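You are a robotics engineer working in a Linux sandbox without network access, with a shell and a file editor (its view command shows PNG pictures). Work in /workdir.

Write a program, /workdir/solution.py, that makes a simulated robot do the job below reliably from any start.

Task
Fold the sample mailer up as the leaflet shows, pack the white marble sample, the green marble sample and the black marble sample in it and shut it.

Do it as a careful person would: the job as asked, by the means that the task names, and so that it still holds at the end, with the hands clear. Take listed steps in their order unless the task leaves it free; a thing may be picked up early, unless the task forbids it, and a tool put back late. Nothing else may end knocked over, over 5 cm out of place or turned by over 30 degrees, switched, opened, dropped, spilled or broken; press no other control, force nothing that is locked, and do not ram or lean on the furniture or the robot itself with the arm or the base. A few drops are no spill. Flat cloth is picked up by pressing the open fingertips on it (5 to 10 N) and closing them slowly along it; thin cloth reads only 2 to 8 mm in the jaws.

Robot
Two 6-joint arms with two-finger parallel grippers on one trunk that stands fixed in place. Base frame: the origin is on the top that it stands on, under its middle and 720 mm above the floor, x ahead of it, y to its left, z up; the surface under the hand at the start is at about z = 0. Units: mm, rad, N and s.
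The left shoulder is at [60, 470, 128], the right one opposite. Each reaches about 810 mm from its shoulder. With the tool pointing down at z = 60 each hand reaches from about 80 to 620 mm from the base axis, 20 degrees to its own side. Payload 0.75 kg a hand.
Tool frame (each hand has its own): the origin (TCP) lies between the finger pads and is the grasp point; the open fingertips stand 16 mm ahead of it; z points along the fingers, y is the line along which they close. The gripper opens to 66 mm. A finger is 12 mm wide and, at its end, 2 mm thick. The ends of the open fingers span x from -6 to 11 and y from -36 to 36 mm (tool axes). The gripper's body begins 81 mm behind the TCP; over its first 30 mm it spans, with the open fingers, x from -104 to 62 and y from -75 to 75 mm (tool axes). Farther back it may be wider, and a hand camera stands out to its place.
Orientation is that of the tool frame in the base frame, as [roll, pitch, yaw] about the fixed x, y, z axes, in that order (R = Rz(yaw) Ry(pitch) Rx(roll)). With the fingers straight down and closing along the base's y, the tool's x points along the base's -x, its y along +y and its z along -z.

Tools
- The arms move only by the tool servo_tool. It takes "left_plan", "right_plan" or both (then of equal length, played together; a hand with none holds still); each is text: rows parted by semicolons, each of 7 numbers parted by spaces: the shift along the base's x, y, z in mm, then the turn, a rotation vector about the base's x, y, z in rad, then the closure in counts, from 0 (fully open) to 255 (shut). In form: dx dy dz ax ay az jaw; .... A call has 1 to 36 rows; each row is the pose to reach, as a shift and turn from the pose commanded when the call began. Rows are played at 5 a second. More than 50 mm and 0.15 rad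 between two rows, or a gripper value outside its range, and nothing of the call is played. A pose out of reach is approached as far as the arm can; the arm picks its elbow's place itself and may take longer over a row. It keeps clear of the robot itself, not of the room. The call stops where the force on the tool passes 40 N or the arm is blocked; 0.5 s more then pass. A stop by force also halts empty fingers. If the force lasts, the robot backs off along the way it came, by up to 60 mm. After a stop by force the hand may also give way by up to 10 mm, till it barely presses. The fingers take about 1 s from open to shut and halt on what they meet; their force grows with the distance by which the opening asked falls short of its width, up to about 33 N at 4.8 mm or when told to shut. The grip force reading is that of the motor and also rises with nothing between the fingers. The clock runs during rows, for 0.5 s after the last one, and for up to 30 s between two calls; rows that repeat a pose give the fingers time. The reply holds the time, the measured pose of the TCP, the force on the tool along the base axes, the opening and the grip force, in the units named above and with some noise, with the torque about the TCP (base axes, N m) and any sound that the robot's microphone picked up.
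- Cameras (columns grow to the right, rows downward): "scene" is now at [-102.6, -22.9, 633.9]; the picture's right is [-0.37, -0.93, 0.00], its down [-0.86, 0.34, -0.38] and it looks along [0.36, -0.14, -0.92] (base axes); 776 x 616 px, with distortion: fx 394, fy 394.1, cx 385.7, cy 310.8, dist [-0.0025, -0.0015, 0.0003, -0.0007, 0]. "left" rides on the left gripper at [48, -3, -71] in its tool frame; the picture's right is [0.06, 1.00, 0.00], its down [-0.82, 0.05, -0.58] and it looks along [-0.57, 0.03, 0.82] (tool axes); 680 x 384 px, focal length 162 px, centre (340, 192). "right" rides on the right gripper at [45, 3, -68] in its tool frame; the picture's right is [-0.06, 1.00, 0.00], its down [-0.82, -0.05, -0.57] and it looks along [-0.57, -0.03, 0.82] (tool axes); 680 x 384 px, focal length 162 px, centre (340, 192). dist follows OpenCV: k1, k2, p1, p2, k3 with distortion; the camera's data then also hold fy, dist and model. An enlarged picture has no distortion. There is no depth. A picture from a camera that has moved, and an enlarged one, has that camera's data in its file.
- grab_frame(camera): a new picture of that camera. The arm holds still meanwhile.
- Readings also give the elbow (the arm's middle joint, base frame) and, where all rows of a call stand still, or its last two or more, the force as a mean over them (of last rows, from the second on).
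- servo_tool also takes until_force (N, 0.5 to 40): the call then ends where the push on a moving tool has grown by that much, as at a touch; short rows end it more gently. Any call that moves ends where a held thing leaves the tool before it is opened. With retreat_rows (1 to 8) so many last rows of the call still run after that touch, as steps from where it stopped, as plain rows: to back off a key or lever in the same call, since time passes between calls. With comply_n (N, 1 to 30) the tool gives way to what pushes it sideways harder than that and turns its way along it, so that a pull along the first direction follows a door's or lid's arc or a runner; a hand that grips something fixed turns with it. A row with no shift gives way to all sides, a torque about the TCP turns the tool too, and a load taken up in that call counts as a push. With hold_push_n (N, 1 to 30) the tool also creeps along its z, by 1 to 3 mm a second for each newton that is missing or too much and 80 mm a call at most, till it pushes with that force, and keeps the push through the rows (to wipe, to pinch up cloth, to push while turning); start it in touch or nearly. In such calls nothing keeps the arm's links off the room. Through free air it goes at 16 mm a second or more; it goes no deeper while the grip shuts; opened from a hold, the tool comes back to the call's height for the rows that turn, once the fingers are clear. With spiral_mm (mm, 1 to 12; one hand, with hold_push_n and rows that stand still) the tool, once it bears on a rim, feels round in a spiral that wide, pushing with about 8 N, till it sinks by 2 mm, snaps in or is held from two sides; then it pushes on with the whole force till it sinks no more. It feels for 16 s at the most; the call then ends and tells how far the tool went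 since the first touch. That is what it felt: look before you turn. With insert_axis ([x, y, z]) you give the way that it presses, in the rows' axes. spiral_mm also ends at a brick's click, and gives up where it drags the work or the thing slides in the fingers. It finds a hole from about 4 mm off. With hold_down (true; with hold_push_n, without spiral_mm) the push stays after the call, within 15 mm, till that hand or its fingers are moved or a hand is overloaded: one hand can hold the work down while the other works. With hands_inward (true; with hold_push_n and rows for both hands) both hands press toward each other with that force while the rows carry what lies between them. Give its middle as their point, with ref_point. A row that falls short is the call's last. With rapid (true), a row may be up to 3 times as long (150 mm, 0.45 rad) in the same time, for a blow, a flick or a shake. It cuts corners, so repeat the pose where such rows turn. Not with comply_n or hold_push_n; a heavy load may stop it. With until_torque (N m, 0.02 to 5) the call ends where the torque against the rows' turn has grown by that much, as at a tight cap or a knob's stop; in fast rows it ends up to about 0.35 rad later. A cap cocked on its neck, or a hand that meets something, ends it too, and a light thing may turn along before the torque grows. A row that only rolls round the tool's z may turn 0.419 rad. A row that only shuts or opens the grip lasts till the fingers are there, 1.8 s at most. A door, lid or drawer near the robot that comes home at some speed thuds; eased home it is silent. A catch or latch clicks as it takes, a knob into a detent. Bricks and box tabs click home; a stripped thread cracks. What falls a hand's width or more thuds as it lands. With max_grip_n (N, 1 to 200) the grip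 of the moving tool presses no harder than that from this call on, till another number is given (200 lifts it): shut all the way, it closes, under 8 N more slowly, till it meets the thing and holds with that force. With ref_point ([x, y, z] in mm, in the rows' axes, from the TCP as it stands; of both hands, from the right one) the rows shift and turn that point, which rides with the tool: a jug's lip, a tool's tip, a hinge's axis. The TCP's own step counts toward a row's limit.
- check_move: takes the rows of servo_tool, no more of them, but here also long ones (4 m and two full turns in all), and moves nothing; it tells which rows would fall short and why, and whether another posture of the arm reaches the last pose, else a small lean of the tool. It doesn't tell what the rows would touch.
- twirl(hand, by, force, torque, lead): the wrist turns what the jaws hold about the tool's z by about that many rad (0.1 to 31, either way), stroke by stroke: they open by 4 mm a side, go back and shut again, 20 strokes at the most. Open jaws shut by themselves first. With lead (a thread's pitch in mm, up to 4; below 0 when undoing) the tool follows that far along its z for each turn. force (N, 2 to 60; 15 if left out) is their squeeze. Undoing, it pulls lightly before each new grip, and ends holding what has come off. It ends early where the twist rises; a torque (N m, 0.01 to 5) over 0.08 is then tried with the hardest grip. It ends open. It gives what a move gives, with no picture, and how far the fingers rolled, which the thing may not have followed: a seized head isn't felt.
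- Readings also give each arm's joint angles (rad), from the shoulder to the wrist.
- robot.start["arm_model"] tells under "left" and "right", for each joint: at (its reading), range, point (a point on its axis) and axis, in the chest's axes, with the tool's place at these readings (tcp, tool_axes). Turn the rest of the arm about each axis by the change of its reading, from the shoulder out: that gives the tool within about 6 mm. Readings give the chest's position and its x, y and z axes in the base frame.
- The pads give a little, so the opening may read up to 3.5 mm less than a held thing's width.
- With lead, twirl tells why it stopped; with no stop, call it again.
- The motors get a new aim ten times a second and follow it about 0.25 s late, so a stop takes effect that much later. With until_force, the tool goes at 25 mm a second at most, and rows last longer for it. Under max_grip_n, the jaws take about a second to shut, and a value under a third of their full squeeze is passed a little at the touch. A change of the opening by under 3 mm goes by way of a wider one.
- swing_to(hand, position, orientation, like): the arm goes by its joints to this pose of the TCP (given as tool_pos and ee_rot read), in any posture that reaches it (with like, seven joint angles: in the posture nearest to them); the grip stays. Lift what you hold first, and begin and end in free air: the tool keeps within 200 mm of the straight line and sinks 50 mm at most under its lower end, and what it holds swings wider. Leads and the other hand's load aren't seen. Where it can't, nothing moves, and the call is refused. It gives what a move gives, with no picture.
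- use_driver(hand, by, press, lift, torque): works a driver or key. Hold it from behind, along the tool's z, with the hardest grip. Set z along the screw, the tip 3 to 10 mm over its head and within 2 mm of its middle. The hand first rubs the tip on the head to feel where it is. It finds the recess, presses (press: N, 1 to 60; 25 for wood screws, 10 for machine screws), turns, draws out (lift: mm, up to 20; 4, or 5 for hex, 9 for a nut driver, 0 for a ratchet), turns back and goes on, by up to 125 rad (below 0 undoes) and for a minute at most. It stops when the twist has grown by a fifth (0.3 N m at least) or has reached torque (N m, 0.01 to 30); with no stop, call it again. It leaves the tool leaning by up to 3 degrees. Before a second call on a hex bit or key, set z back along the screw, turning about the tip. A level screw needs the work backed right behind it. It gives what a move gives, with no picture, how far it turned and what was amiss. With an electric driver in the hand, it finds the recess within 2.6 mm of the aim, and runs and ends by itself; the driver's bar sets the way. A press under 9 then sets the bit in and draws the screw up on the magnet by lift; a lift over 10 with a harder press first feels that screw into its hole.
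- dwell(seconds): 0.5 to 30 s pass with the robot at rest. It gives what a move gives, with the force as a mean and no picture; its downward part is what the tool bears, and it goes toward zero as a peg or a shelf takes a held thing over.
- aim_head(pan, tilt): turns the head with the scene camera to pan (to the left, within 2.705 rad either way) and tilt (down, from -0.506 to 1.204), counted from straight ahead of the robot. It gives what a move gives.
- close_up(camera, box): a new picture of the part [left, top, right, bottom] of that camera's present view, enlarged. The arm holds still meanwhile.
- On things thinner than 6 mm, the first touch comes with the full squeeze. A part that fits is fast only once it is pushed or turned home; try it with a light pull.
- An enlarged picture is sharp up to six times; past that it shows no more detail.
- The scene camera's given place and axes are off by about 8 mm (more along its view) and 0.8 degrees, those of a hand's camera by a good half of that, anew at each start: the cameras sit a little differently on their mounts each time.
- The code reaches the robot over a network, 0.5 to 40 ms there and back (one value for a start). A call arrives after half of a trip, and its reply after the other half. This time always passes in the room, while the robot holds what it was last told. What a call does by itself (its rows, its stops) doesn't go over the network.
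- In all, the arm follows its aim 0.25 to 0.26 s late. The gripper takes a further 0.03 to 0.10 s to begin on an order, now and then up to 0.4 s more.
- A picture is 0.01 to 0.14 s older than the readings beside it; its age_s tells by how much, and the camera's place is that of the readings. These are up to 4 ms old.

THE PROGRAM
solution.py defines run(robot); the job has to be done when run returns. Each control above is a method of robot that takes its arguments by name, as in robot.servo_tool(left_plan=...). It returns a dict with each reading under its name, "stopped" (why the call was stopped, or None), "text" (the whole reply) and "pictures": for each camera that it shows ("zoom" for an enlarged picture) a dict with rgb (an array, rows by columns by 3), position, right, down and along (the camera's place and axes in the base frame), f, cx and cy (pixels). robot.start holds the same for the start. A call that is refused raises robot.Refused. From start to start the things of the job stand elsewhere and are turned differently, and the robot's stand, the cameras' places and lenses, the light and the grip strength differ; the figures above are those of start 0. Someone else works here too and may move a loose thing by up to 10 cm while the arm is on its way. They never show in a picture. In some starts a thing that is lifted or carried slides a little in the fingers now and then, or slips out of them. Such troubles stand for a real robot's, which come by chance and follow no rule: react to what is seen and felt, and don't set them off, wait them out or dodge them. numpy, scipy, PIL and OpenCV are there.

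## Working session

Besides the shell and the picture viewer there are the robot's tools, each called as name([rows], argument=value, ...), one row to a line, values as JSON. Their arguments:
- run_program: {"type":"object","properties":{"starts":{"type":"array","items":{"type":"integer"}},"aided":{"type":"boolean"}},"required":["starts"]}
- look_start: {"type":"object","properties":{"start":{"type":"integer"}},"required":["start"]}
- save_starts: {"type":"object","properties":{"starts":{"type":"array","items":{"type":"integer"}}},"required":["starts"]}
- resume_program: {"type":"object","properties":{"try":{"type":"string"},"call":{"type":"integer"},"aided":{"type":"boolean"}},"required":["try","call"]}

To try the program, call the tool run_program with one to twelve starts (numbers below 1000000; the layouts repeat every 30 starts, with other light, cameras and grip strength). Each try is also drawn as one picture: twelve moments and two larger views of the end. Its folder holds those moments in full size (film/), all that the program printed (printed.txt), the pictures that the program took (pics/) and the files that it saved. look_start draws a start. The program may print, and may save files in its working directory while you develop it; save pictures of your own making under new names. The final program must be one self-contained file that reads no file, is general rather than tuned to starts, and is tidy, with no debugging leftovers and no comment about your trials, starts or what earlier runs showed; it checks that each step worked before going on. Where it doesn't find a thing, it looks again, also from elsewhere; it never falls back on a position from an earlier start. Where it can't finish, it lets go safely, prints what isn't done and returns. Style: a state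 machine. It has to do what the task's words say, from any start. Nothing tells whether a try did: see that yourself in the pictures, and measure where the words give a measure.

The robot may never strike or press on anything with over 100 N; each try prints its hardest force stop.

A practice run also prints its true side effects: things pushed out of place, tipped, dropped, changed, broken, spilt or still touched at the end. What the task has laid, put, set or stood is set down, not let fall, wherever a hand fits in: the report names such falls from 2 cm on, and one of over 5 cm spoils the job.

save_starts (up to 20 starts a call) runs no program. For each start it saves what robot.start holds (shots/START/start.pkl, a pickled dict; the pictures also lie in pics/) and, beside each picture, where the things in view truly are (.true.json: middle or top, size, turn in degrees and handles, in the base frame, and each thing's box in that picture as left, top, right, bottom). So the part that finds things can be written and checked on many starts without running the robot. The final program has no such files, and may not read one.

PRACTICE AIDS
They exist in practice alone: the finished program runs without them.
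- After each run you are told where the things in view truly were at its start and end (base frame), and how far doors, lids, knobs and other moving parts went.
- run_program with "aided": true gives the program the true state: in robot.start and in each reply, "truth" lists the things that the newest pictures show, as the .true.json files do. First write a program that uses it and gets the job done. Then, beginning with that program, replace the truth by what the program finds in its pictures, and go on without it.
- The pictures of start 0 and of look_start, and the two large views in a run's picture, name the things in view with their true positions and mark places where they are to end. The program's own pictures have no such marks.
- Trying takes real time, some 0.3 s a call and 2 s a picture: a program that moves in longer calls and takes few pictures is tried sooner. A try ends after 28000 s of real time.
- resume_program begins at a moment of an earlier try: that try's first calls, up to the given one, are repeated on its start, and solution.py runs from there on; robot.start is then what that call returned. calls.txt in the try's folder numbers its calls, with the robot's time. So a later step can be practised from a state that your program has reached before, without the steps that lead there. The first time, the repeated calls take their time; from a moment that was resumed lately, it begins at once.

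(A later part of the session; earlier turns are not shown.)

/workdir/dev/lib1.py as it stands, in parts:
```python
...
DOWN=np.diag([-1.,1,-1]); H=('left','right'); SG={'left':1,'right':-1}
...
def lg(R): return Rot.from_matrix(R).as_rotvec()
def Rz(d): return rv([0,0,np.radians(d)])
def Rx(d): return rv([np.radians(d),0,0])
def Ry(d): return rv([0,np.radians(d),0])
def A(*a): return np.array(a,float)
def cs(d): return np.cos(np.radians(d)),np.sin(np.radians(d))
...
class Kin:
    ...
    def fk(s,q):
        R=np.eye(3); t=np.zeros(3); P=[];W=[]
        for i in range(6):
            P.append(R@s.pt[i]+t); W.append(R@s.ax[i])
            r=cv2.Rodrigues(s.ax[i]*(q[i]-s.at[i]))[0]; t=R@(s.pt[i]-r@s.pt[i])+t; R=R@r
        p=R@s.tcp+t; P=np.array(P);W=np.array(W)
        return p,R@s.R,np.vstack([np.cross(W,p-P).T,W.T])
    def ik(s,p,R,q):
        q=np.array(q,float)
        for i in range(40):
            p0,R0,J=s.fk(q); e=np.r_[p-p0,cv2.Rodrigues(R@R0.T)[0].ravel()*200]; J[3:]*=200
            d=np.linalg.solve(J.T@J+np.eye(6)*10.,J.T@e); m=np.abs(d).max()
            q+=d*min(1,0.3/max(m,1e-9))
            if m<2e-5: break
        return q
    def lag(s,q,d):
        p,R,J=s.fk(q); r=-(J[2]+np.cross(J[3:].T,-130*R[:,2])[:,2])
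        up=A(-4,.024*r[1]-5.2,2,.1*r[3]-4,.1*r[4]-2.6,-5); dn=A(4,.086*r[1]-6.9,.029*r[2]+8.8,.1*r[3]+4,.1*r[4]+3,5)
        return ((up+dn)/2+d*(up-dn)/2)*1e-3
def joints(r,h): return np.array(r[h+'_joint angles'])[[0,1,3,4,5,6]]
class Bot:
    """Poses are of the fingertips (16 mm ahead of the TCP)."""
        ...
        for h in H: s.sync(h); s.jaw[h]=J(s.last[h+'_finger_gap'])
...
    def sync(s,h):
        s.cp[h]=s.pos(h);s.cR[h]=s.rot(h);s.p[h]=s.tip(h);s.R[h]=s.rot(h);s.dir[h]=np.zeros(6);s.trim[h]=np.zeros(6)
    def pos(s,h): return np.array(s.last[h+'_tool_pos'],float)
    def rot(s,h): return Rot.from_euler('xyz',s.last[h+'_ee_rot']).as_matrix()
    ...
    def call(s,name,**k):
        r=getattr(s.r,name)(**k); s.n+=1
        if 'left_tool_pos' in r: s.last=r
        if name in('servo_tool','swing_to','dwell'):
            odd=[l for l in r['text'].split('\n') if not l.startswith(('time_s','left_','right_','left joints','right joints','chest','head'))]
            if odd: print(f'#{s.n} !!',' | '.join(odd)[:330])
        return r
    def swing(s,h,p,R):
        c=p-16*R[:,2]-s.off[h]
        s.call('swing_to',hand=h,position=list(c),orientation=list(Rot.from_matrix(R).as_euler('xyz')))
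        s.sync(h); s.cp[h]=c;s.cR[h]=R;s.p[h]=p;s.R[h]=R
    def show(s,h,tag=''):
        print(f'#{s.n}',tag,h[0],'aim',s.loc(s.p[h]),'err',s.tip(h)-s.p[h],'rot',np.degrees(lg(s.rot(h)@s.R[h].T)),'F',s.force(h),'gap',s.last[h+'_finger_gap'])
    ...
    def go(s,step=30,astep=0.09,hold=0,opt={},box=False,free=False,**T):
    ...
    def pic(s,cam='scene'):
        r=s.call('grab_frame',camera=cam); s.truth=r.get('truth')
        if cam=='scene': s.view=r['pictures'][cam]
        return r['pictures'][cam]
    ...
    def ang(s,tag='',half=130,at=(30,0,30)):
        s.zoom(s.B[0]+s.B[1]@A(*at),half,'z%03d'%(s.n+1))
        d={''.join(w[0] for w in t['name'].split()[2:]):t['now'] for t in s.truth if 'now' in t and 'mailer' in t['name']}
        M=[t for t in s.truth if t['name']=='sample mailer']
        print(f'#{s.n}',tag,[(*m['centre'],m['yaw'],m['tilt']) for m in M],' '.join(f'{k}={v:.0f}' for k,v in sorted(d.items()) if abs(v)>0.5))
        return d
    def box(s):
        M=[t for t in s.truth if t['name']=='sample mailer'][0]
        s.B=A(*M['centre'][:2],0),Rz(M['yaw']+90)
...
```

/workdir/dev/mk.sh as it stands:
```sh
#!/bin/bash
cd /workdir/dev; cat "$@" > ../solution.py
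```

resume_program(try="011_start28", call=73, aided=true)

```text
start 28: the program ran to its end; ended at 203 s after 28 calls; force stops 0; side effects: mailer is still touched; picture: runs/012_start28/film.png
truly, at the start (base frame, mm): sample mailer middle [183.0, -208.0, 2.0], turned -88.0 degrees; marble sample middle [243.0, 157.0, 8.0], turned -119.0 degrees; sample mailer inside top [187.0, -208.0, 3.0], turned -88.0 degrees; marble sample middle [297.0, -30.0, 8.0], turned 33.0 degrees; marble sample middle [409.0, 49.0, 8.0], turned -36.0 degrees; sample mailer left back ear middle [263.0, -95.0, 2.0], turned to 0.0 degrees (shut 90.0, open 0.0); sample mailer left inner wall middle [176.0, -26.0, 2.0], turned to 0.0 degrees (shut 90.0, open 0.0); sample mailer left lid wing middle [350.0, -103.0, 2.0], turned to 0.0 degrees (shut 90.0, open 0.0); sample mailer left wall top middle [177.0, -58.0, 2.0], turned to 0.0 degrees (shut 90.0, open 0.0); sample mailer left outer wall middle [179.0, -90.0, 2.0], turned to -0.0 degrees (shut 90.0, open 0.0); sample mailer lid middle [352.0, -201.0, 2.0], turned to -0.0 degrees (shut 90.0, open 0.0); sample mailer right lid wing middle [357.0, -299.0, 2.0], turned to 0.0 degrees (shut 90.0, open 0.0); sample mailer back wall middle [269.0, -205.0, 2.0], turned to -0.0 degrees (shut 90.0, open 0.0); sample mailer tuck flap middle [433.0, -198.0, 2.0], turned to -0.0 degrees (shut 90.0, open 0.0); sample mailer right back ear middle [271.0, -314.0, 2.0], turned to 0.0 degrees (shut 90.0, open 0.0); leaflet middle [577.0, -143.0, 133.0], turned -90.0 degrees
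truly, at the end (base frame, mm): sample mailer middle [189.0, -207.0, 2.0], turned -90.0 degrees; marble sample middle [243.0, 157.0, 8.0], turned -119.0 degrees; sample mailer inside top [193.0, -207.0, 3.0], turned -90.0 degrees; marble sample middle [297.0, -30.0, 8.0], turned 33.0 degrees; marble sample middle [409.0, 49.0, 8.0], turned -36.0 degrees; sample mailer left inner wall middle [189.0, -53.0, 31.0], turned to 86.2 degrees (shut 90.0, open 0.0); sample mailer left wall top middle [189.0, -57.0, 3.0], turned to 1.0 degrees (shut 90.0, open 0.0); sample mailer front wall middle [104.0, -207.0, 2.0], turned to 0.1 degrees (shut 90.0, open 0.0); sample mailer back wall middle [275.0, -207.0, 2.0], turned to 0.0 degrees (shut 90.0, open 0.0); sample mailer left outer wall middle [189.0, -90.0, 2.0], turned to 0.9 degrees (shut 90.0, open 0.0); sample mailer right outer wall middle [189.0, -325.0, 2.0], turned to 0.0 degrees (shut 90.0, open 0.0); sample mailer left back ear middle [273.0, -97.0, 2.0], turned to 0.1 degrees (shut 90.0, open 0.0); sample mailer left front ear middle [105.0, -97.0, 2.0], turned to 0.0 degrees (shut 90.0, open 0.0); sample mailer right front ear middle [105.0, -317.0, 2.0], turned to 0.0 degrees (shut 90.0, open 0.0); sample mailer right back ear middle [273.0, -317.0, 2.0], turned to 0.0 degrees (shut 90.0, open 0.0); sample mailer right wall top middle [189.0, -357.0, 2.0], turned to -0.0 degrees (shut 90.0, open 0.0)
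truly, parts that move: sample mailer left back ear turns from 90 (shut) to 0 (open) degrees: 0 at the start, 0 to 0.1 on the way, 0.1 at the end; sample mailer left inner wall turns from 90 (shut) to 0 (open) degrees: 0 at the start, 0 to 154.8 on the way, 86.2 at the end; sample mailer left lid wing turns from 90 (shut) to 0 (open) degrees: 0 at the start, 0 to 0 on the way, 0 at the end; sample mailer left wall top turns from 90 (shut) to 0 (open) degrees: 0 at the start, -1.5 to 12.1 on the way, 1 at the end; sample mailer left outer wall turns from 90 (shut) to 0 (open) degrees: -0 at the start, -0 to 12.3 on the way, 0.9 at the end; sample mailer lid turns from 90 (shut) to 0 (open) degrees: -0 at the start, -0 to -0 on the way, -0 at the end; sample mailer right lid wing turns from 90 (shut) to 0 (open) degrees: 0 at the start, 0 to 0 on the way, 0 at the end; sample mailer back wall turns from 90 (shut) to 0 (open) degrees: -0 at the start, -0 to -0 on the way, 0 at the end
#4 push 130 [(189.0, -207.0, 2.0, -90.0, 0)] liw=115 low=4 lwt=6
#7 held [(189.0, -207.0, 2.0, -90.0, 0)] liw=117 low=5 lwt=6
#9 free [(189.0, -207.0, 2.0, -90.0, 0)] liw=58
#12 push 130 [(189.0, -207.0, 2.0, -90.0, 0)] liw=117 low=4 lwt=6
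#14 free [(189.0, -207.0, 2.0, -90.0, 0)] liw=67 low=1 lwt=1
#17 push 155 [(189.0, -207.0, 2.0, -90.0, 0)] liw=134 low=3 lwt=8
#19 free [(189.0, -207.0, 2.0, -90.0, 0)] liw=64
#22 push 170 [(189.0, -207.0, 2.0, -90.0, 0)] liw=146 low=2 lwt=8
#22  l aim [  0.  114.6  13.9] err [ 2.8 -2.  16.8] rot [-1.6 -0.5  0.3] F [-1.4  4.2  1.2] gap 0.1
#23  l aim [  0.  113.3   7. ] err [ 3.1 -2.4 17.3] rot [-1.8 -0.5  0.3] F [-1.4  4.   2.9] gap 0.1
#24 more [(189.0, -207.0, 2.0, -90.0, 0)] liw=154 lwt=8
#25  l aim [  0.  113.1   1.4] err [ 3.1 -3.9 19.8] rot [-2.1 -0.6  0.3] F [-1.4  3.   2. ] gap 0.1
#26 more [(189.0, -207.0, 2.0, -90.0, 0)] liw=155 lwt=11
#28 free [(189.0, -207.0, 2.0, -90.0, 0)] liw=86 low=1 lwt=1
```

```bash
cd /workdir/dev; python3 - <<'E'
s=open('lib1.py').read()
s=s.replace("    def sync(s,h):","""    def mark(s,name):
        pickle.dump({k:v for k,v in s.__dict__.items() if k not in('r','K')},open(f'mark_{name}.pkl','wb')); print('MARK',name,'call',s.n)
    def restore(s,run,name):
        s.__dict__.update(pickle.load(open(f'/workdir/runs/{run}/mark_{name}.pkl','rb')))
    def sync(s,h):""")
open('lib1.py','w').write(s)
E
cat > e5.py <<'E'
def run(robot):
    b=Bot(robot)
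    b.pic(); b.box()
    b.off['left']=A(0,9,-4); b.sync('left')
    b.go(box=True,left=((0,230,70),None,None))
    b.swing('left',b.B[0]+A(0,235,60),Rx(-35)@DOWN)
    def arc(a,r=42):
        c,s=cs(a); return A(0,153.3+r*c+4*s,3+r*s-4*c)
    def push(a,r=44):
        b.go(box=True,left=((0,215,20),None,None))
        b.go(box=True,step=8,left=[(arc(x,r),None,None) for x in np.arange(20,a+1,5)])
        b.ang(f'push {a}',70,(0,150,30))
    def free(a):
        b.go(box=True,step=5,left=[(arc(x,44),None,None) for x in np.arange(a,20,-6)])
        b.ang('free',70,(0,150,30))
    push(130); free(130)
    push(130); b.call('dwell',seconds=30);b.call('dwell',seconds=30); b.ang('held',70,(0,150,30)); free(130)
    push(130); free(130)
    push(155); free(155)
    push(170); b.show('left')
    for a in(178,186):
        b.go(box=True,step=3,left=(arc(a,44),None,None)); b.show('left');b.ang('more',70,(0,150,30))
    free(180)
    b.call('dwell',seconds=30);b.ang('later',70,(0,150,30))
E
./mk.sh lib1.py e5.py
```

```text
(no output)
```

resume_program(try="011_start28", call=59, aided=true)

```text
start 28: the program ran to its end; ended at 225 s after 37 calls; force stops 0; side effects: mailer is still touched; picture: runs/013_start28/film.png
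truly, at the start (base frame, mm): sample mailer middle [183.0, -208.0, 2.0], turned -88.0 degrees; marble sample middle [243.0, 157.0, 8.0], turned -119.0 degrees; sample mailer inside top [187.0, -208.0, 3.0], turned -88.0 degrees; marble sample middle [297.0, -30.0, 8.0], turned 33.0 degrees; marble sample middle [409.0, 49.0, 8.0], turned -36.0 degrees; sample mailer left back ear middle [263.0, -95.0, 2.0], turned to 0.0 degrees (shut 90.0, open 0.0); sample mailer left inner wall middle [176.0, -26.0, 2.0], turned to 0.0 degrees (shut 90.0, open 0.0); sample mailer left lid wing middle [350.0, -103.0, 2.0], turned to 0.0 degrees (shut 90.0, open 0.0); sample mailer left wall top middle [177.0, -58.0, 2.0], turned to 0.0 degrees (shut 90.0, open 0.0); sample mailer left outer wall middle [179.0, -90.0, 2.0], turned to -0.0 degrees (shut 90.0, open 0.0); sample mailer lid middle [352.0, -201.0, 2.0], turned to -0.0 degrees (shut 90.0, open 0.0); sample mailer right lid wing middle [357.0, -299.0, 2.0], turned to 0.0 degrees (shut 90.0, open 0.0); sample mailer back wall middle [269.0, -205.0, 2.0], turned to -0.0 degrees (shut 90.0, open 0.0); sample mailer tuck flap middle [433.0, -198.0, 2.0], turned to -0.0 degrees (shut 90.0, open 0.0); sample mailer right back ear middle [271.0, -314.0, 2.0], turned to 0.0 degrees (shut 90.0, open 0.0); leaflet middle [577.0, -143.0, 133.0], turned -90.0 degrees
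truly, at the end (base frame, mm): sample mailer middle [189.0, -207.0, 2.0], turned -90.0 degrees; marble sample middle [243.0, 157.0, 8.0], turned -119.0 degrees; sample mailer inside top [193.0, -207.0, 3.0], turned -90.0 degrees; marble sample middle [297.0, -30.0, 8.0], turned 33.0 degrees; marble sample middle [409.0, 49.0, 8.0], turned -36.0 degrees; sample mailer left inner wall middle [189.0, -59.0, 31.0], turned to 89.9 degrees (shut 90.0, open 0.0); sample mailer left wall top middle [189.0, -57.0, 2.0], turned to 10.0 degrees (shut 90.0, open 0.0); sample mailer front wall middle [104.0, -207.0, 2.0], turned to 0.1 degrees (shut 90.0, open 0.0); sample mailer left outer wall middle [189.0, -90.0, 2.0], turned to 0.0 degrees (shut 90.0, open 0.0); sample mailer back wall middle [275.0, -207.0, 2.0], turned to 0.0 degrees (shut 90.0, open 0.0); sample mailer right outer wall middle [189.0, -325.0, 2.0], turned to 0.0 degrees (shut 90.0, open 0.0); sample mailer left back ear middle [273.0, -97.0, 2.0], turned to 0.1 degrees (shut 90.0, open 0.0); sample mailer left front ear middle [105.0, -97.0, 2.0], turned to 0.0 degrees (shut 90.0, open 0.0); sample mailer right front ear middle [105.0, -317.0, 2.0], turned to 0.0 degrees (shut 90.0, open 0.0); sample mailer right back ear middle [273.0, -317.0, 2.0], turned to 0.0 degrees (shut 90.0, open 0.0); sample mailer right wall top middle [189.0, -357.0, 2.0], turned to -0.0 degrees (shut 90.0, open 0.0)
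truly, parts that move: sample mailer left back ear turns from 90 (shut) to 0 (open) degrees: 0 at the start, 0 to 0.1 on the way, 0.1 at the end; sample mailer left inner wall turns from 90 (shut) to 0 (open) degrees: 0 at the start, 0 to 154.6 on the way, 89.9 at the end; sample mailer left lid wing turns from 90 (shut) to 0 (open) degrees: 0 at the start, 0 to 0 on the way, 0 at the end; sample mailer left wall top turns from 90 (shut) to 0 (open) degrees: 0 at the start, 0 to 25.8 on the way, 10 at the end; sample mailer left outer wall turns from 90 (shut) to 0 (open) degrees: -0 at the start, -0 to 12.3 on the way, 0 at the end; sample mailer lid turns from 90 (shut) to 0 (open) degrees: -0 at the start, -0 to -0 on the way, -0 at the end; sample mailer right lid wing turns from 90 (shut) to 0 (open) degrees: 0 at the start, 0 to 0 on the way, 0 at the end; sample mailer back wall turns from 90 (shut) to 0 (open) degrees: -0 at the start, -0 to -0 on the way, 0 at the end
#6 push 130 [(188.0, -208.0, 2.0, -90.0, 0)] liw=124 low=8 lwt=10
#8 free [(188.0, -208.0, 2.0, -90.0, 0)] liw=62 low=1 lwt=1
#11 push 130 [(188.0, -208.0, 2.0, -90.0, 0)] liw=123 low=5 lwt=8
#14 held [(189.0, -207.0, 2.0, -90.0, 0)] liw=127 low=5 lwt=8
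#16 free [(189.0, -207.0, 2.0, -90.0, 0)] liw=75 low=1 lwt=1
#19 push 130 [(189.0, -207.0, 2.0, -90.0, 0)] liw=125 low=4 lwt=7
#21 free [(189.0, -207.0, 2.0, -90.0, 0)] liw=75 low=1 lwt=1
#24 push 155 [(189.0, -207.0, 2.0, -90.0, 0)] liw=150 low=1 lwt=8
#26 free [(189.0, -207.0, 2.0, -90.0, 0)] liw=82 lwt=1
#29 push 170 [(189.0, -207.0, 2.0, -90.0, 0)] liw=155 lwt=14
#29  l aim [  0.  110.7  14.6] err [ 1.  -1.6  3.9] rot [-0.6 -0.2 -0.1] F [-1.   3.1  2.6] gap 0.1
#30  l aim [  0.  109.5   8.5] err [ 1.1 -2.1  4.7] rot [-0.7  0.1  0.3] F [-0.4  3.5  2.9] gap 0.1
#31 more [(189.0, -207.0, 2.0, -90.0, 0)] liw=154 lwt=22
#32  l aim [  0.  109.1   2.4] err [ 0.9 -2.4  7.9] rot [-0.8 -0.2  0.2] F [-0.8  6.7  9.9] gap 0.1
#33 more [(189.0, -207.0, 2.0, -90.0, 0)] liw=154 lwt=26
#35 free [(189.0, -207.0, 2.0, -90.0, 0)] liw=90 lwt=10
#37 later [(189.0, -207.0, 2.0, -90.0, 0)] liw=90 lwt=10
```

```bash
cd /workdir/dev; cat > e6.py <<'E'
def run(robot):
    b=Bot(robot); h='right'; rng=np.random.default_rng(2)
    b.swing('left',A(250,300,200),DOWN); b.swing(h,A(250,-350,200),DOWN)
    b.call('aim_head',pan=-0.5,tilt=1.15); b.pic(); b.box(); L=[]
    def rec(tag):
        p=b.pic(h); L.append(dict(tag=tag,pic=p,q=joints(b.last,h),p=b.pos(h),R=b.rot(h),d=b.dir[h].copy(),gap=b.last[h+'_finger_gap']))
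    for i in range(26):
        R=Ry(rng.uniform(-25,25))@Rx(rng.uniform(-15,50))@Rz(rng.uniform(-100,100))@DOWN
        P=A(rng.uniform(-20,120),rng.uniform(-20,110),rng.uniform(50,110))
        b.go(box=True,right=(P,R,0 if i%2 else 255),hold=3); rec('rand')
        if i%6==0:
            K=b.K[h]; q=K.ik(b.pos(h),b.rot(h),joints(b.last,h)); p0,R0=b.p[h],b.R[h]
            for sg in(1,-1):
                p,R,_=K.fk(q+sg*A(.04,-.04,-.04,.08,.08,.08)); b.go(right=[(p+16*R[:,2],R,None),(p0,R0,None)],step=10,hold=3); rec('back%d'%sg)
    pickle.dump((L,robot.start['arm_model'],b.B),open('cal.pkl','wb'))
E
./mk.sh lib1.py e6.py
```

```text
(no output)
```

run_program(starts=[28,18], aided=true)

```text
start 28: the program ran to its end; ended at 141 s after 79 calls; force stops 0; side effects: none; picture: runs/014_start28/film.png
truly, at the start (base frame, mm): sample mailer middle [183.0, -208.0, 2.0], turned -88.0 degrees; marble sample middle [243.0, 157.0, 8.0], turned -119.0 degrees; sample mailer inside top [187.0, -208.0, 3.0], turned -88.0 degrees; marble sample middle [297.0, -30.0, 8.0], turned 33.0 degrees; marble sample middle [409.0, 49.0, 8.0], turned -36.0 degrees; sample mailer left back ear middle [263.0, -95.0, 2.0], turned to 0.0 degrees (shut 90.0, open 0.0); sample mailer left inner wall middle [176.0, -26.0, 2.0], turned to 0.0 degrees (shut 90.0, open 0.0); sample mailer left lid wing middle [350.0, -103.0, 2.0], turned to 0.0 degrees (shut 90.0, open 0.0); sample mailer left wall top middle [177.0, -58.0, 2.0], turned to 0.0 degrees (shut 90.0, open 0.0); sample mailer left outer wall middle [179.0, -90.0, 2.0], turned to -0.0 degrees (shut 90.0, open 0.0); sample mailer lid middle [352.0, -201.0, 2.0], turned to -0.0 degrees (shut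 90.0, open 0.0); sample mailer right lid wing middle [357.0, -299.0, 2.0], turned to 0.0 degrees (shut 90.0, open 0.0); sample mailer back wall middle [269.0, -205.0, 2.0], turned to -0.0 degrees (shut 90.0, open 0.0); sample mailer tuck flap middle [433.0, -198.0, 2.0], turned to -0.0 degrees (shut 90.0, open 0.0); sample mailer right back ear middle [271.0, -314.0, 2.0], turned to 0.0 degrees (shut 90.0, open 0.0); leaflet middle [577.0, -143.0, 133.0], turned -90.0 degrees
truly, at the end (base frame, mm): sample mailer middle [183.0, -208.0, 2.0], turned -88.0 degrees; marble sample middle [243.0, 157.0, 8.0], turned -119.0 degrees; sample mailer inside top [187.0, -208.0, 3.0], turned -88.0 degrees; marble sample middle [297.0, -30.0, 8.0], turned 33.0 degrees; marble sample middle [409.0, 49.0, 8.0], turned -36.0 degrees; sample mailer left back ear middle [263.0, -95.0, 2.0], turned to 0.0 degrees (shut 90.0, open 0.0); sample mailer left outer wall middle [179.0, -90.0, 2.0], turned to -0.0 degrees (shut 90.0, open 0.0); sample mailer back wall middle [269.0, -205.0, 2.0], turned to -0.0 degrees (shut 90.0, open 0.0); sample mailer left wall top middle [177.0, -58.0, 2.0], turned to 0.0 degrees (shut 90.0, open 0.0); sample mailer left inner wall middle [176.0, -26.0, 2.0], turned to 0.0 degrees (shut 90.0, open 0.0); sample mailer left front ear middle [95.0, -101.0, 2.0], turned to -0.0 degrees (shut 90.0, open 0.0); sample mailer left lid wing middle [350.0, -103.0, 2.0], turned to 0.0 degrees (shut 90.0, open 0.0); sample mailer front wall middle [98.0, -211.0, 2.0], turned to 0.0 degrees (shut 90.0, open 0.0); sample mailer lid middle [352.0, -201.0, 2.0], turned to -0.0 degrees (shut 90.0, open 0.0); sample mailer right back ear middle [271.0, -314.0, 2.0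], turned to 0.0 degrees (shut 90.0, open 0.0); sample mailer right outer wall middle [188.0, -325.0, 2.0], turned to -0.0 degrees (shut 90.0, open 0.0)
truly, parts that move: sample mailer left back ear turns from 90 (shut) to 0 (open) degrees: 0 at the start, 0 to 0 on the way, 0 at the end; sample mailer left inner wall turns from 90 (shut) to 0 (open) degrees: 0 at the start, 0 to 0 on the way, 0 at the end; sample mailer left lid wing turns from 90 (shut) to 0 (open) degrees: 0 at the start, 0 to 0 on the way, 0 at the end; sample mailer left wall top turns from 90 (shut) to 0 (open) degrees: 0 at the start, 0 to 0 on the way, 0 at the end; sample mailer left outer wall turns from 90 (shut) to 0 (open) degrees: -0 at the start, -0 to -0 on the way, -0 at the end; sample mailer lid turns from 90 (shut) to 0 (open) degrees: -0 at the start, -0 to -0 on the way, -0 at the end; sample mailer right lid wing turns from 90 (shut) to 0 (open) degrees: 0 at the start, 0 to 0 on the way, 0 at the end; sample mailer back wall turns from 90 (shut) to 0 (open) degrees: -0 at the start, -0 to -0 on the way, -0 at the end

start 18: the program ran to its end; ended at 139 s after 79 calls; force stops 0; side effects: none; picture: runs/014_start18/film.png
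truly, at the start (base frame, mm): sample mailer middle [143.0, -209.0, 2.0], turned -106.0 degrees; marble sample middle [257.0, 136.0, 8.0], turned -43.0 degrees; sample mailer inside top [147.0, -211.0, 3.0], turned -106.0 degrees; marble sample middle [311.0, -71.0, 8.0], turned 71.0 degrees; marble sample middle [406.0, 109.0, 8.0], turned 40.0 degrees; sample mailer left inner wall middle [193.0, -35.0, 2.0], turned to 0.0 degrees (shut 90.0, open 0.0); sample mailer left wall top middle [185.0, -65.0, 2.0], turned to 0.0 degrees (shut 90.0, open 0.0); sample mailer left back ear middle [254.0, -127.0, 2.0], turned to 0.0 degrees (shut 90.0, open 0.0); sample mailer left outer wall middle [176.0, -97.0, 2.0], turned to -0.0 degrees (shut 90.0, open 0.0); sample mailer left lid wing middle [334.0, -162.0, 2.0], turned to 0.0 degrees (shut 90.0, open 0.0); sample mailer left front ear middle [93.0, -81.0, 2.0], turned to -0.0 degrees (shut 90.0, open 0.0); sample mailer right lid wing middle [280.0, -351.0, 2.0], turned to 0.0 degrees (shut 90.0, open 0.0); sample mailer tuck flap middle [383.0, -278.0, 2.0], turned to -0.0 degrees (shut 90.0, open 0.0); sample mailer lid middle [306.0, -256.0, 2.0], turned to -0.0 degrees (shut 90.0, open 0.0); sample mailer back wall middle [226.0, -233.0, 2.0], turned to -0.0 degrees (shut 90.0, open 0.0); sample mailer right back ear middle [194.0, -338.0, 2.0], turned to 0.0 degrees (shut 90.0, open 0.0)
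truly, at the end (base frame, mm): sample mailer middle [143.0, -209.0, 2.0], turned -106.0 degrees; marble sample middle [257.0, 136.0, 8.0], turned -43.0 degrees; sample mailer inside top [147.0, -211.0, 3.0], turned -106.0 degrees; marble sample middle [311.0, -71.0, 8.0], turned 71.0 degrees; marble sample middle [406.0, 109.0, 8.0], turned 40.0 degrees; sample mailer left outer wall middle [176.0, -97.0, 2.0], turned to -0.0 degrees (shut 90.0, open 0.0); sample mailer left wall top middle [185.0, -65.0, 2.0], turned to 0.0 degrees (shut 90.0, open 0.0); barrel lid middle [295.0, 315.0, 13.0], turned -90.0 degrees; sample mailer left inner wall middle [193.0, -35.0, 2.0], turned to 0.0 degrees (shut 90.0, open 0.0); sample mailer left front ear middle [93.0, -81.0, 2.0], turned to -0.0 degrees (shut 90.0, open 0.0); sample mailer left back ear middle [254.0, -127.0, 2.0], turned to 0.0 degrees (shut 90.0, open 0.0); sample mailer front wall middle [61.0, -186.0, 2.0], turned to 0.0 degrees (shut 90.0, open 0.0); sample mailer back wall middle [226.0, -233.0, 2.0], turned to -0.0 degrees (shut 90.0, open 0.0); thumb nut middle [395.0, 315.0, 8.0], turned 90.0 degrees; sample mailer left lid wing middle [334.0, -162.0, 2.0], turned to 0.0 degrees (shut 90.0, open 0.0); tumbler barrel middle [415.0, 425.0, 50.0], turned -90.0 degrees
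truly, parts that move: sample mailer left inner wall turns from 90 (shut) to 0 (open) degrees: 0 at the start, 0 to 0 on the way, 0 at the end; sample mailer left wall top turns from 90 (shut) to 0 (open) degrees: 0 at the start, 0 to 0 on the way, 0 at the end; sample mailer left back ear turns from 90 (shut) to 0 (open) degrees: 0 at the start, 0 to 0 on the way, 0 at the end; sample mailer left outer wall turns from 90 (shut) to 0 (open) degrees: -0 at the start, -0 to -0 on the way, -0 at the end; sample mailer left lid wing turns from 90 (shut) to 0 (open) degrees: 0 at the start, 0 to 0 on the way, 0 at the end; sample mailer left front ear turns from 90 (shut) to 0 (open) degrees: -0 at the start, -0 to -0 on the way, -0 at the end; sample mailer right lid wing turns from 90 (shut) to 0 (open) degrees: 0 at the start, 0 to 0 on the way, 0 at the end; sample mailer tuck flap turns from 90 (shut) to 0 (open) degrees: -0 at the start, -0 to -0 on the way, -0 at the end
#45 !! right hand out of reach, approached as far as the arm can: row 3 (row 3: joint 6 at its end (1 is at the shoulder); short by 4.0 mm and 0.017 rad)
#74 !! right hand out of reach, approached as far as the arm can: row 10 (row 10: joint 5 at its end (1 is at the shoulder); short by 8.0 mm and 0.035 rad)
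#76 !! right hand out of reach, approached as far as the arm can: row 1 (row 1: joint 5 at its end (1 is at the shoulder); short by 10.0 mm and 0.052 rad)
#78 !! right hand out of reach, approached as far as the arm can: row 1 (row 1: joint 5 at its end (1 is at the shoulder); short by 6.0 mm and 0.052 rad)
```

```bash
cd /workdir/dev; cat > vis0.py <<'E'
HALF=[(275.3,0),(275.3,50.5),(273.5,58.8),(268.8,66),(261,71),(252.5,72.7),(224.5,72.7),(224.5,77.8),(217.3,77.8),(200.3,126.6),(163.7,126.6),(148,117),(138,109.5),(129,101.5),(122.5,93),(118.5,85),(117,77.8),
(114.8,77.8),(114.8,85.8),(112.3,85.8),(110.4,113.4),(96.7,138.4),(63.5,138.4),(59.6,134.3),(59.6,86),(56.6,88.3),(58,95),(58,147.8),(53.8,147.8),(53.5,153.3),(50.3,210.5),(40.7,210.5),(39,213.3),(20.5,213.3),(18.8,210.5),
(-18.8,210.5),(-20.5,213.3),(-39,213.3),(-40.7,210.5),(-50.3,210.5),(-53.5,153.3),(-53.8,147.8),(-58,147.8),(-58,95),(-56.6,88.3),(-59.6,86),(-59.6,134.3),(-63.5,138.4),(-96.7,138.4),(-110.4,113.4),(-112.3,85.8),(-114.8,85.8),(-114.8,10.8),(-109.5,9.3),(-105.6,5.4),(-104.2,0)]
OUT=np.array(HALF+[(u,-v) for u,v in HALF[-2:0:-1]],float)
SLOTS=[np.array([(a,c),(a,d),(b,d),(b,c)],float) for a,b in((17.8,41.7),(-41.7,-17.8)) for c,d in((80,84.7),(-84.7,-80))]
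def samples(poly,ds,minlen=9,sign=1):
    a=np.sum(poly[:,0]*np.roll(poly[:,1],-1)-poly[:,1]*np.roll(poly[:,0],-1)); P=[];N=[]
    for p,q in zip(poly,np.roll(poly,-1,0)):
        L=np.linalg.norm(q-p)
        if L<minlen: continue
        t=(q-p)/L; n=np.array([t[1],-t[0]])*np.sign(a)*sign; k=max(1,int((L-3)/ds))
        for s in (np.arange(k)+.5)/k*(L-3)+1.5: P.append(p+t*s);N.append(n)
    return np.array(P),np.array(N)
def flat_edges(ds=4):
    P,N=samples(OUT,ds); m=~((np.abs(np.abs(P[:,0])-58.8)<2)&(np.abs(P[:,1])>85)&(np.abs(P[:,1])<140))
    P,N=P[m],N[m]
    for s in SLOTS:
        p,n=samples(s,ds,4,-1); P=np.r_[P,p];N=np.r_[N,n]
    return np.c_[P,np.full(len(P),3.)],np.c_[N,np.zeros(len(P))]
class Cam:
    def __init__(s,p,c=None,R=None):
        s.p=p; s.c=np.array(p['position'],float) if c is None else c
        s.R=Rot.from_matrix(np.array([p['right'],p['down'],p['along']],float).T).as_matrix() if R is None else R
        s.f=A(p['f'],p.get('fy',p['f'])); s.k=A(p['cx'],p['cy']); s.d=p.get('dist')
    def px(s,P):
        X=(np.asarray(P,float)-s.c)@s.R; z=np.maximum(X[...,2:],1e-3); x=X[...,:2]/z
        if s.d is not None:
            k1,k2,p1,p2,k3=s.d; r=np.minimum((x**2).sum(-1,keepdims=True),2.5); a,b=x[...,:1],x[...,1:]
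            x=x*(1+k1*r+k2*r*r+k3*r**3)+np.concatenate([2*p1*a*b+p2*(r+2*a*a),p1*(r+2*b*b)+2*p2*a*b],-1)
        return x*s.f+s.k
    def moved(s,x): return Cam(s.p,s.c+x[:3],cv2.Rodrigues(x[3:6]*1e-3)[0]@s.R)
def look(im,x): 
    x=np.asarray(x,np.float32); sh=x.shape[:-1]; x=x.reshape(-1,x.shape[-2],2) if x.ndim>2 else x[None]
    o=cv2.remap(im,x[...,0]-.5,x[...,1]-.5,cv2.INTER_LINEAR,borderMode=cv2.BORDER_REPLICATE); return o.reshape(sh+im.shape[2:])
def cardness(rgb):
    f=rgb.astype(np.float32); return cv2.GaussianBlur(1.3*f[...,1]-f[...,2],(0,0),.7)
def fit_cam(cam,rgb,P,N,ranges=(22,12,6,3,2,2),mask=None):
    F=cardness(rgb); Hh,W=F.shape; g=rgb.astype(np.float32).max(-1)
    for rg in ranges:
        x=cam.px(P); z=((P-cam.c)@cam.R)[:,2]; T=np.cross(N,[0,0,1.])
        t=cam.px(P+T*.5)-x; t/=np.linalg.norm(t,axis=1)[:,None]+1e-9; n=np.c_[t[:,1],-t[:,0]]; n*=np.sign(((cam.px(P+N*.5)-x)*n).sum(1))[:,None]
        ok=(z>20)&(x[:,0]>3)&(x[:,0]<W-3)&(x[:,1]>3)&(x[:,1]<Hh-3)
        s=np.arange(-rg-1,rg+1.01,.5); pr=sum(look(F,x[:,None]+s[None,:,None]*n[:,None]+k*t[:,None]) for k in(-1,0,1))/3
        d=(pr[:,:-4]-pr[:,4:]); s=s[2:-2]; w=d*np.exp(-.5*(s/(rg*.9))**2); i=np.clip(w.argmax(1),1,len(s)-2); a=np.arange(len(i))
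        y0,y1,y2=d[a,i-1],d[a,i],d[a,i+1]; off=s[i]+.5*np.clip(.5*(y0-y2)/np.minimum(y0-2*y1+y2,-1e-6),-1,1)
        ok&=y1>5
        if mask is not None: ok&=look(mask,x+off[:,None]*n)<.01
        if ok.sum()<20: return cam,0,9
        tg=x+off[:,None]*n
        for it in range(6):
            x0=cam.px(P[ok]); r=((tg[ok]-x0)*n[ok]).sum(1); Jm=np.stack([((cam.moved(e*.01).px(P[ok])-x0)*n[ok]).sum(1)/.01 for e in np.eye(6)],1)
            sc=max(.35,rg/4*(.75**it)); w=1/(1+(r/sc)**2)**2 if it else 1/(1+(r/sc)**2)
            cam=cam.moved(np.linalg.solve((Jm.T*w)@Jm+np.eye(6)*1e-3*sc**2,Jm.T@(w*r)))
    return cam,int((np.abs(r)<.7).sum()),float(np.median(np.abs(r)))
E
cat > cal1.py <<'E'
exec(open('dev/lib1.py').read()); exec(open('dev/vis0.py').read())
import sys
P0,N0=flat_edges()
for run in ['014_start28','014_start18']:
    L,M,B=pickle.load(open(f'runs/{run}/cal.pkl','rb')); P=P0@B[1].T+B[0]; N=N0@B[1].T; ims=[]
    for k,l in enumerate(L):
        rgb=l['pic']['rgb']; c0=Cam(l['pic']); dark=cv2.morphologyEx((rgb.max(-1)<70).astype('u1'),cv2.MORPH_OPEN,np.ones((7,7)))
        c,n,med=fit_cam(c0,rgb,P,N,mask=cv2.dilate(dark,np.ones((7,7))).astype('f4'))
        tip=l['p']+16*l['R'][:,2]; dR=c.R@c0.R.T; e=c.c+dR@(tip-c0.c)-tip
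        l.update(c=c.c,cR=c.R,n=n,med=med)
        if k<14 and run[-2:]=='28' or k<8: print(k,l['tag'],n,'%.2f'%med,'dc',c.c-c0.c,'dR',np.degrees(lg(dR)),'tool',np.degrees(l['R'].T@lg(dR)),'tip',e)
        im=rgb[:,:,::-1].copy()
        for x in c.px(P):
            if np.abs(x).max()<2000: cv2.circle(im,(int(x[0]),int(x[1])),1,(0,0,255),-1)
        if k in(0,3,4,5,6,7): ims.append(im)
    pickle.dump((L,M,B),open(f'dev/{run}.pkl','wb'))
cv2.imwrite('view/a.png',np.vstack([np.hstack(ims[:2]),np.hstack(ims[2:4])]))
E
cd ..; python3 dev/cal1.py
```

```text
0 rand 154 0.13 dc [ 2.3 -8.5 -0.9] dR [-0.8 -0.2 -1.5] tool [0.7 0.9 1.3] tip [  3.8 -10.6  -1.5]
1 back1 155 0.12 dc [ 2.4 -8.6 -0.8] dR [-0.9 -0.2 -1.5] tool [0.7 0.9 1.3] tip [  3.8 -10.8  -1.4]
2 back-1 155 0.14 dc [ 2.3 -8.6 -1. ] dR [-0.8 -0.1 -1.5] tool [0.7 0.9 1.2] tip [  3.7 -10.7  -1.6]
3 rand 152 0.18 dc [ 1.   0.1 -3.3] dR [-1.1 -0.5 -1.3] tool [ 0.8 -1.2  1.1] tip [ 0.3 -2.4 -1.8]
4 rand 104 0.08 dc [-3.5 -1.6 -0.8] dR [-1.1  1.1 -0.7] tool [1.3 0.3 1.1] tip [-4.7 -3.8 -2.3]
5 rand 193 0.11 dc [-0.1 -0.2 -2. ] dR [-1.4 -0.1 -1.3] tool [ 1.3 -0.8  1.2] tip [-0.6 -3.3 -1.1]
6 rand 98 0.10 dc [-5.9 -1.5 -0.3] dR [ 0.1  1.5 -0.1] tool [0.  0.9 1.1] tip [-7.3 -1.6 -1.6]
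7 rand 87 0.08 dc [-4.4 -3.6 -5. ] dR [ 0.3  1.2 -0.4] tool [-0.5  0.3  1.2] tip [-4.6 -3.8 -5.6]
8 rand 138 0.10 dc [ 0.4 -9.4 -4. ] dR [-0.5  0.7 -0.9] tool [-0.1  0.6  1.1] tip [  0.7 -10.2  -4.9]
9 back1 138 0.10 dc [ 0.6 -9.1 -4. ] dR [-0.6  0.7 -0.9] tool [-0.2  0.6  1.1] tip [  0.9 -10.   -4.9]
10 back-1 138 0.11 dc [ 0.6 -9.2 -4.2] dR [-0.5  0.7 -0.9] tool [-0.2  0.6  1.1] tip [  0.9 -10.   -5.1]
11 rand 137 0.13 dc [-2.7 -6.1  0.8] dR [-1.7  0.6 -0.7] tool [0.9 1.1 1.3] tip [-3.  -8.8 -0.8]
12 rand 134 0.08 dc [ 1.  -5.5 -1. ] dR [-0.9 -0.7 -1.5] tool [1.3 0.6 1.2] tip [ 2.2 -8.4 -0.3]
13 rand 91 0.10 dc [-4.3 -3.1 -2.7] dR [0.4 1.5 0.2] tool [-0.7  0.9  1. ] tip [-5.7 -2.7 -3.5]
0 rand 144 0.14 dc [4.4 3.3 0.6] dR [-1.5 -1.6 -0.1] tool [ 2.2 -0.  -0.3] tip [6.7 1.2 1.2]
1 back1 144 0.13 dc [4.3 3.1 0.6] dR [-1.5 -1.6 -0.1] tool [ 2.2 -0.  -0.3] tip [6.5 1.1 1.3]
2 back-1 144 0.12 dc [4.1 3.2 0.4] dR [-1.5 -1.6 -0.1] tool [ 2.2 -0.  -0.3] tip [6.3 1.1 1. ]
3 rand 134 0.15 dc [ 4.8  3.2 -0.5] dR [-1.3 -1.4  0.3] tool [-0.7 -1.8 -0.2] tip [6.9 1.8 1.9]
4 rand 87 0.12 dc [ 0.7  2.8 -1.8] dR [-1.7 -0.1  1. ] tool [ 1.5 -0.4 -1.2] tip [ 0.6  1.4 -2.1]
5 rand 189 0.12 dc [ 4.1  3.2 -2.1] dR [-1.7 -1.1  0.2] tool [ 0.3 -2.  -0.3] tip [5.9 0.9 0. ]
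6 rand 87 0.10 dc [-1.4  3.3  0.6] dR [-0.1  0.7  2.5] tool [ 0.1  2.2 -1.3] tip [-3.9  6.2 -0.3]
7 rand 76 0.14 dc [-4.3  5.  -0.6] dR [-0.8  0.1  1.5] tool [-0.3  1.1 -1.3] tip [-6.   6.2 -1.7]
```

View /workdir/view/a.png

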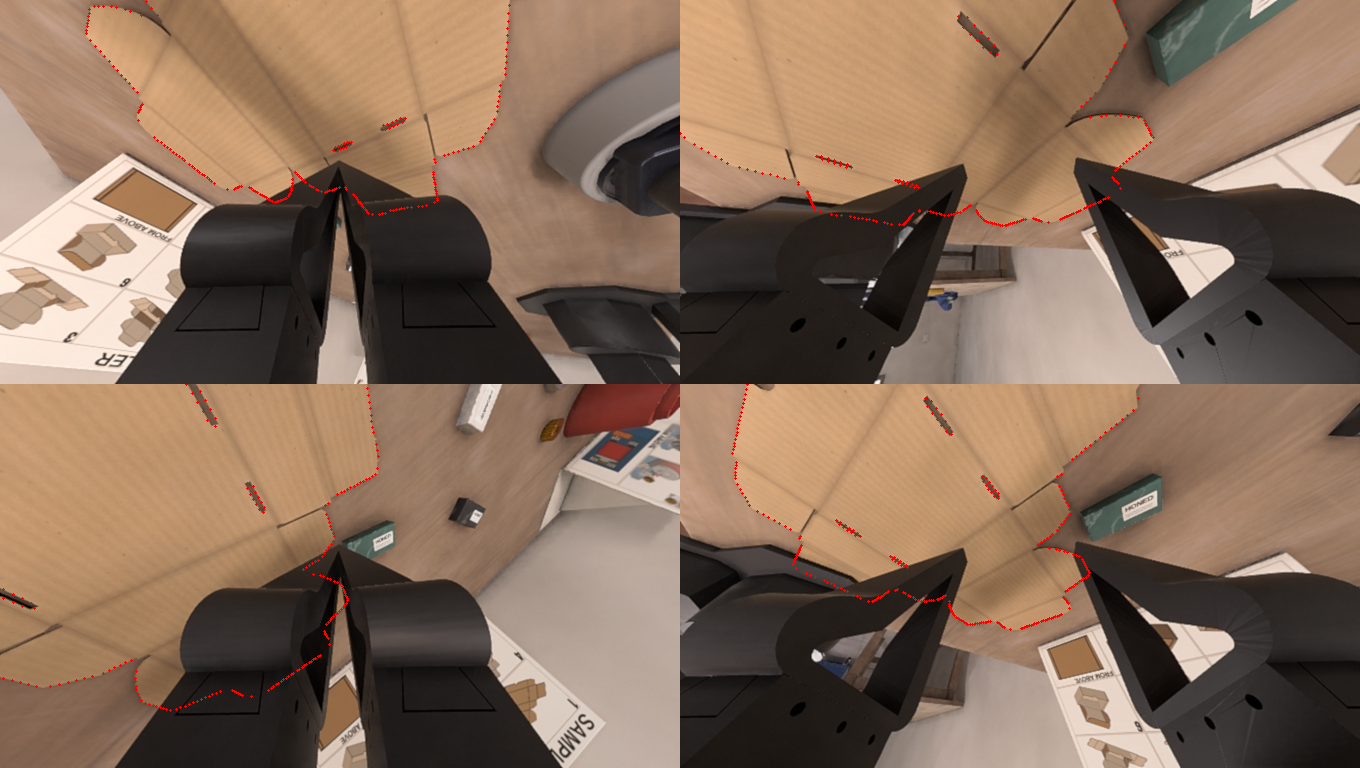

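```bash
cd /workdir; cat > dev/cal2.py <<'E'
exec(open('dev/lib1.py').read()); exec(open('dev/vis0.py').read())
def skew(a): return np.array([[0,-a[2],a[1]],[a[2],0,-a[0]],[-a[1],a[0],0]])
def design(l,K,B,terms):
    p,R,Jm=K.fk(l['q']); c0=Cam(l['pic']); d=c0.c-p
    Jc=Jm.copy(); Jc[:3]+=np.cross(Jm[3:].T,d).T
    com=-120*R[:,2]-12*R[:,0]; r=-(Jm[2]+np.cross(Jm[3:].T,com)[:,2])
    cols={}
    cols['cam_t']=np.vstack([l['R'],np.zeros((3,3))]); cols['cam_r']=np.vstack([np.zeros((3,3)),l['R']])*1e-3
    cols['box']=np.array([[1,0,0,0,0,0],[0,1,0,0,0,0],np.r_[np.cross([0,0,1],c0.c-B[0]),0,0,1]*1e-3]).T
    cols['off']=Jc[:,1:]*1e-3
    cols['sag']=(Jc*r)[:,1:]*1e-5
    cols['sign']=(Jc*np.tanh(r/A(1,30,30,5,5,2)))[:,3:]*1e-3
    cols['sin']=np.hstack([Jc*np.sin(l['q']),Jc*np.cos(l['q'])])*1e-3
    cols['z']=np.eye(6)[:,2:3]
    y=np.r_[l['c']-c0.c,lg(l['cR']@c0.R.T)]
    Wt=A(1,1,1,200,200,200)
    return np.hstack([cols[t] for t in terms])*Wt[:,None],y*Wt,[cols[t].shape[1] for t in terms]
for run in ['014_start28','014_start18']:
    L,M,B=pickle.load(open(f'dev/{run}.pkl','rb')); K=Kin(M['right'],A(0,0,128))
    L=[l for l in L if l['n']>70 and l['med']<.25 and l['tag']=='rand']
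    base=['cam_t','cam_r','box','off']
    for terms in (base,base+['sag'],base+['sign'],base+['sag','sign'],base+['sag','sign','z'],base+['sag','sign','sin']):
        D=[design(l,K,B,terms) for l in L]; X=np.vstack([d[0] for d in D]); y=np.concatenate([d[1] for d in D])
        w=np.ones(len(y))
        for it in range(8):
            x=np.linalg.solve((X.T*w)@X+np.eye(X.shape[1])*1e-4,X.T@(w*y)); r=y-X@x; w=1/(1+(r/1.)**2)
        r=r.reshape(-1,6); print(run,len(L),terms[4:],'med',np.round(np.median(np.abs(r),0)*1.48,2).tolist(),'max',np.abs(r).max(0))
        if terms[4:] in(['sag','sign'],):
            i=0
            for t,n in zip(terms,D[0][2]): print('   ',t,x[i:i+n]); i+=n
E
python3 dev/cal2.py
```

```text
014_start28 26 [] med [0.52, 0.9, 0.86, 0.72, 0.35, 0.34] max [1.2 1.4 1.3 1.6 1.  1.2]
014_start28 26 ['sag'] med [0.57, 0.88, 0.74, 0.5, 0.41, 0.33] max [1.1 1.3 1.  1.7 0.9 1.2]
014_start28 26 ['sign'] med [0.53, 0.92, 0.81, 0.69, 0.34, 0.33] max [1.2 1.4 1.3 1.6 0.9 1.1]
014_start28 26 ['sag', 'sign'] med [0.57, 0.88, 0.74, 0.53, 0.42, 0.32] max [1.1 1.3 1.  1.8 0.9 1.2]
    cam_t [ 5.6  0.4 -0.1]
    cam_r [ 1.8 -3.8 21.8]
    box [5.1 0.9 0.6]
    off [-10.   21.7  -7.6  15.5   3.7]
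    sag [  1.5  -4.1   4.4   4.6 -13.5]
    sign [-0.4  0.2  0.1]
014_start28 26 ['sag', 'sign', 'z'] med [0.53, 0.9, 0.68, 0.53, 0.43, 0.32] max [1.  1.2 1.  1.7 1.  1.2]
014_start28 26 ['sag', 'sign', 'sin'] med [0.36, 0.73, 0.64, 0.54, 0.24, 0.24] max [1.  1.2 1.  1.6 1.  1.1]
014_start18 25 [] med [0.66, 0.8, 0.62, 0.54, 0.61, 0.55] max [3.2 5.1 1.5 2.9 1.6 1.6]
014_start18 25 ['sag'] med [0.61, 0.86, 0.7, 0.6, 0.59, 0.47] max [3.2 5.1 1.3 2.9 1.4 1.6]
014_start18 25 ['sign'] med [0.71, 0.68, 0.69, 0.55, 0.64, 0.46] max [3.3 5.1 1.4 2.8 1.5 1.6]
014_start18 25 ['sag', 'sign'] med [0.61, 0.85, 0.7, 0.59, 0.59, 0.45] max [3.2 5.1 1.3 2.9 1.4 1.6]
    cam_t [ 0.   1.3 -0.9]
    cam_r [ 2.2  4.2 19.9]
    box [ 1.9  6.1 10.7]
    off [ -5.    5.6 -34.8  18.5  -0.5]
    sag [ 1.5 -0.9  5.6  0.4 -5.4]
    sign [-0.1  0.  -0.6]
014_start18 25 ['sag', 'sign', 'z'] med [0.62, 0.89, 0.73, 0.58, 0.5, 0.52] max [3.1 5.3 1.3 3.2 1.4 1.7]
014_start18 25 ['sag', 'sign', 'sin'] med [0.53, 0.83, 0.54, 0.64, 0.42, 0.25] max [2.8 5.6 1.2 2.8 1.9 1.2]
```

```bash
cd /workdir; cat > dev/kp.py <<'E'
exec(open('dev/lib1.py').read())
for run in['007_start26','007_start33']:
    L,M=pickle.load(open(f'runs/{run}/fr.pkl','rb'))
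    for h in H:
        K=Kin(M[h],A(0,0,128)); X=[];Y=[]
        for l in L:
            if l['h']!=h or abs(l['q'][4])<.5: continue
            p,R,Jm=K.fk(l['q']); Jm[:3]*=1e-3; e=l['qr']-l['qc']-K.lag(l['q'],np.zeros(6))
            X.append((np.linalg.inv(Jm.T)*e)[:3]); Y.append(l['F'])
        X=np.vstack(X);Y=np.concatenate(Y); k=np.linalg.lstsq(X,Y,rcond=None)[0]; print(run,h,k,np.std(Y-X@k).round(2),np.std(Y).round(2))
L,M=pickle.load(open('runs/007_start5/fr.pkl','rb'))
for i,l in enumerate(L):
    if np.abs(l['qr']-l['qc']).max()>.06: print(i,l['h'],np.round(l['q'],2).tolist(),np.round(l['qc'],2).tolist(),l['stop']); 
    if i>60: break
E
python3 dev/kp.py | head -12
```

```text
007_start26 left [  4.8  42.1  44.9  -4.3 -10.8   1.2] 0.73 1.44
007_start26 right [10.6 37.2 38.1 -4.2 -2.7  2.6] 0.71 1.31
007_start33 left [11.  42.5 39.7 -0.1 -6.7  0.6] 0.69 1.36
007_start33 right [ 14.1  37.4  42.   -6.1 -10.6   1.8] 0.71 1.24
```

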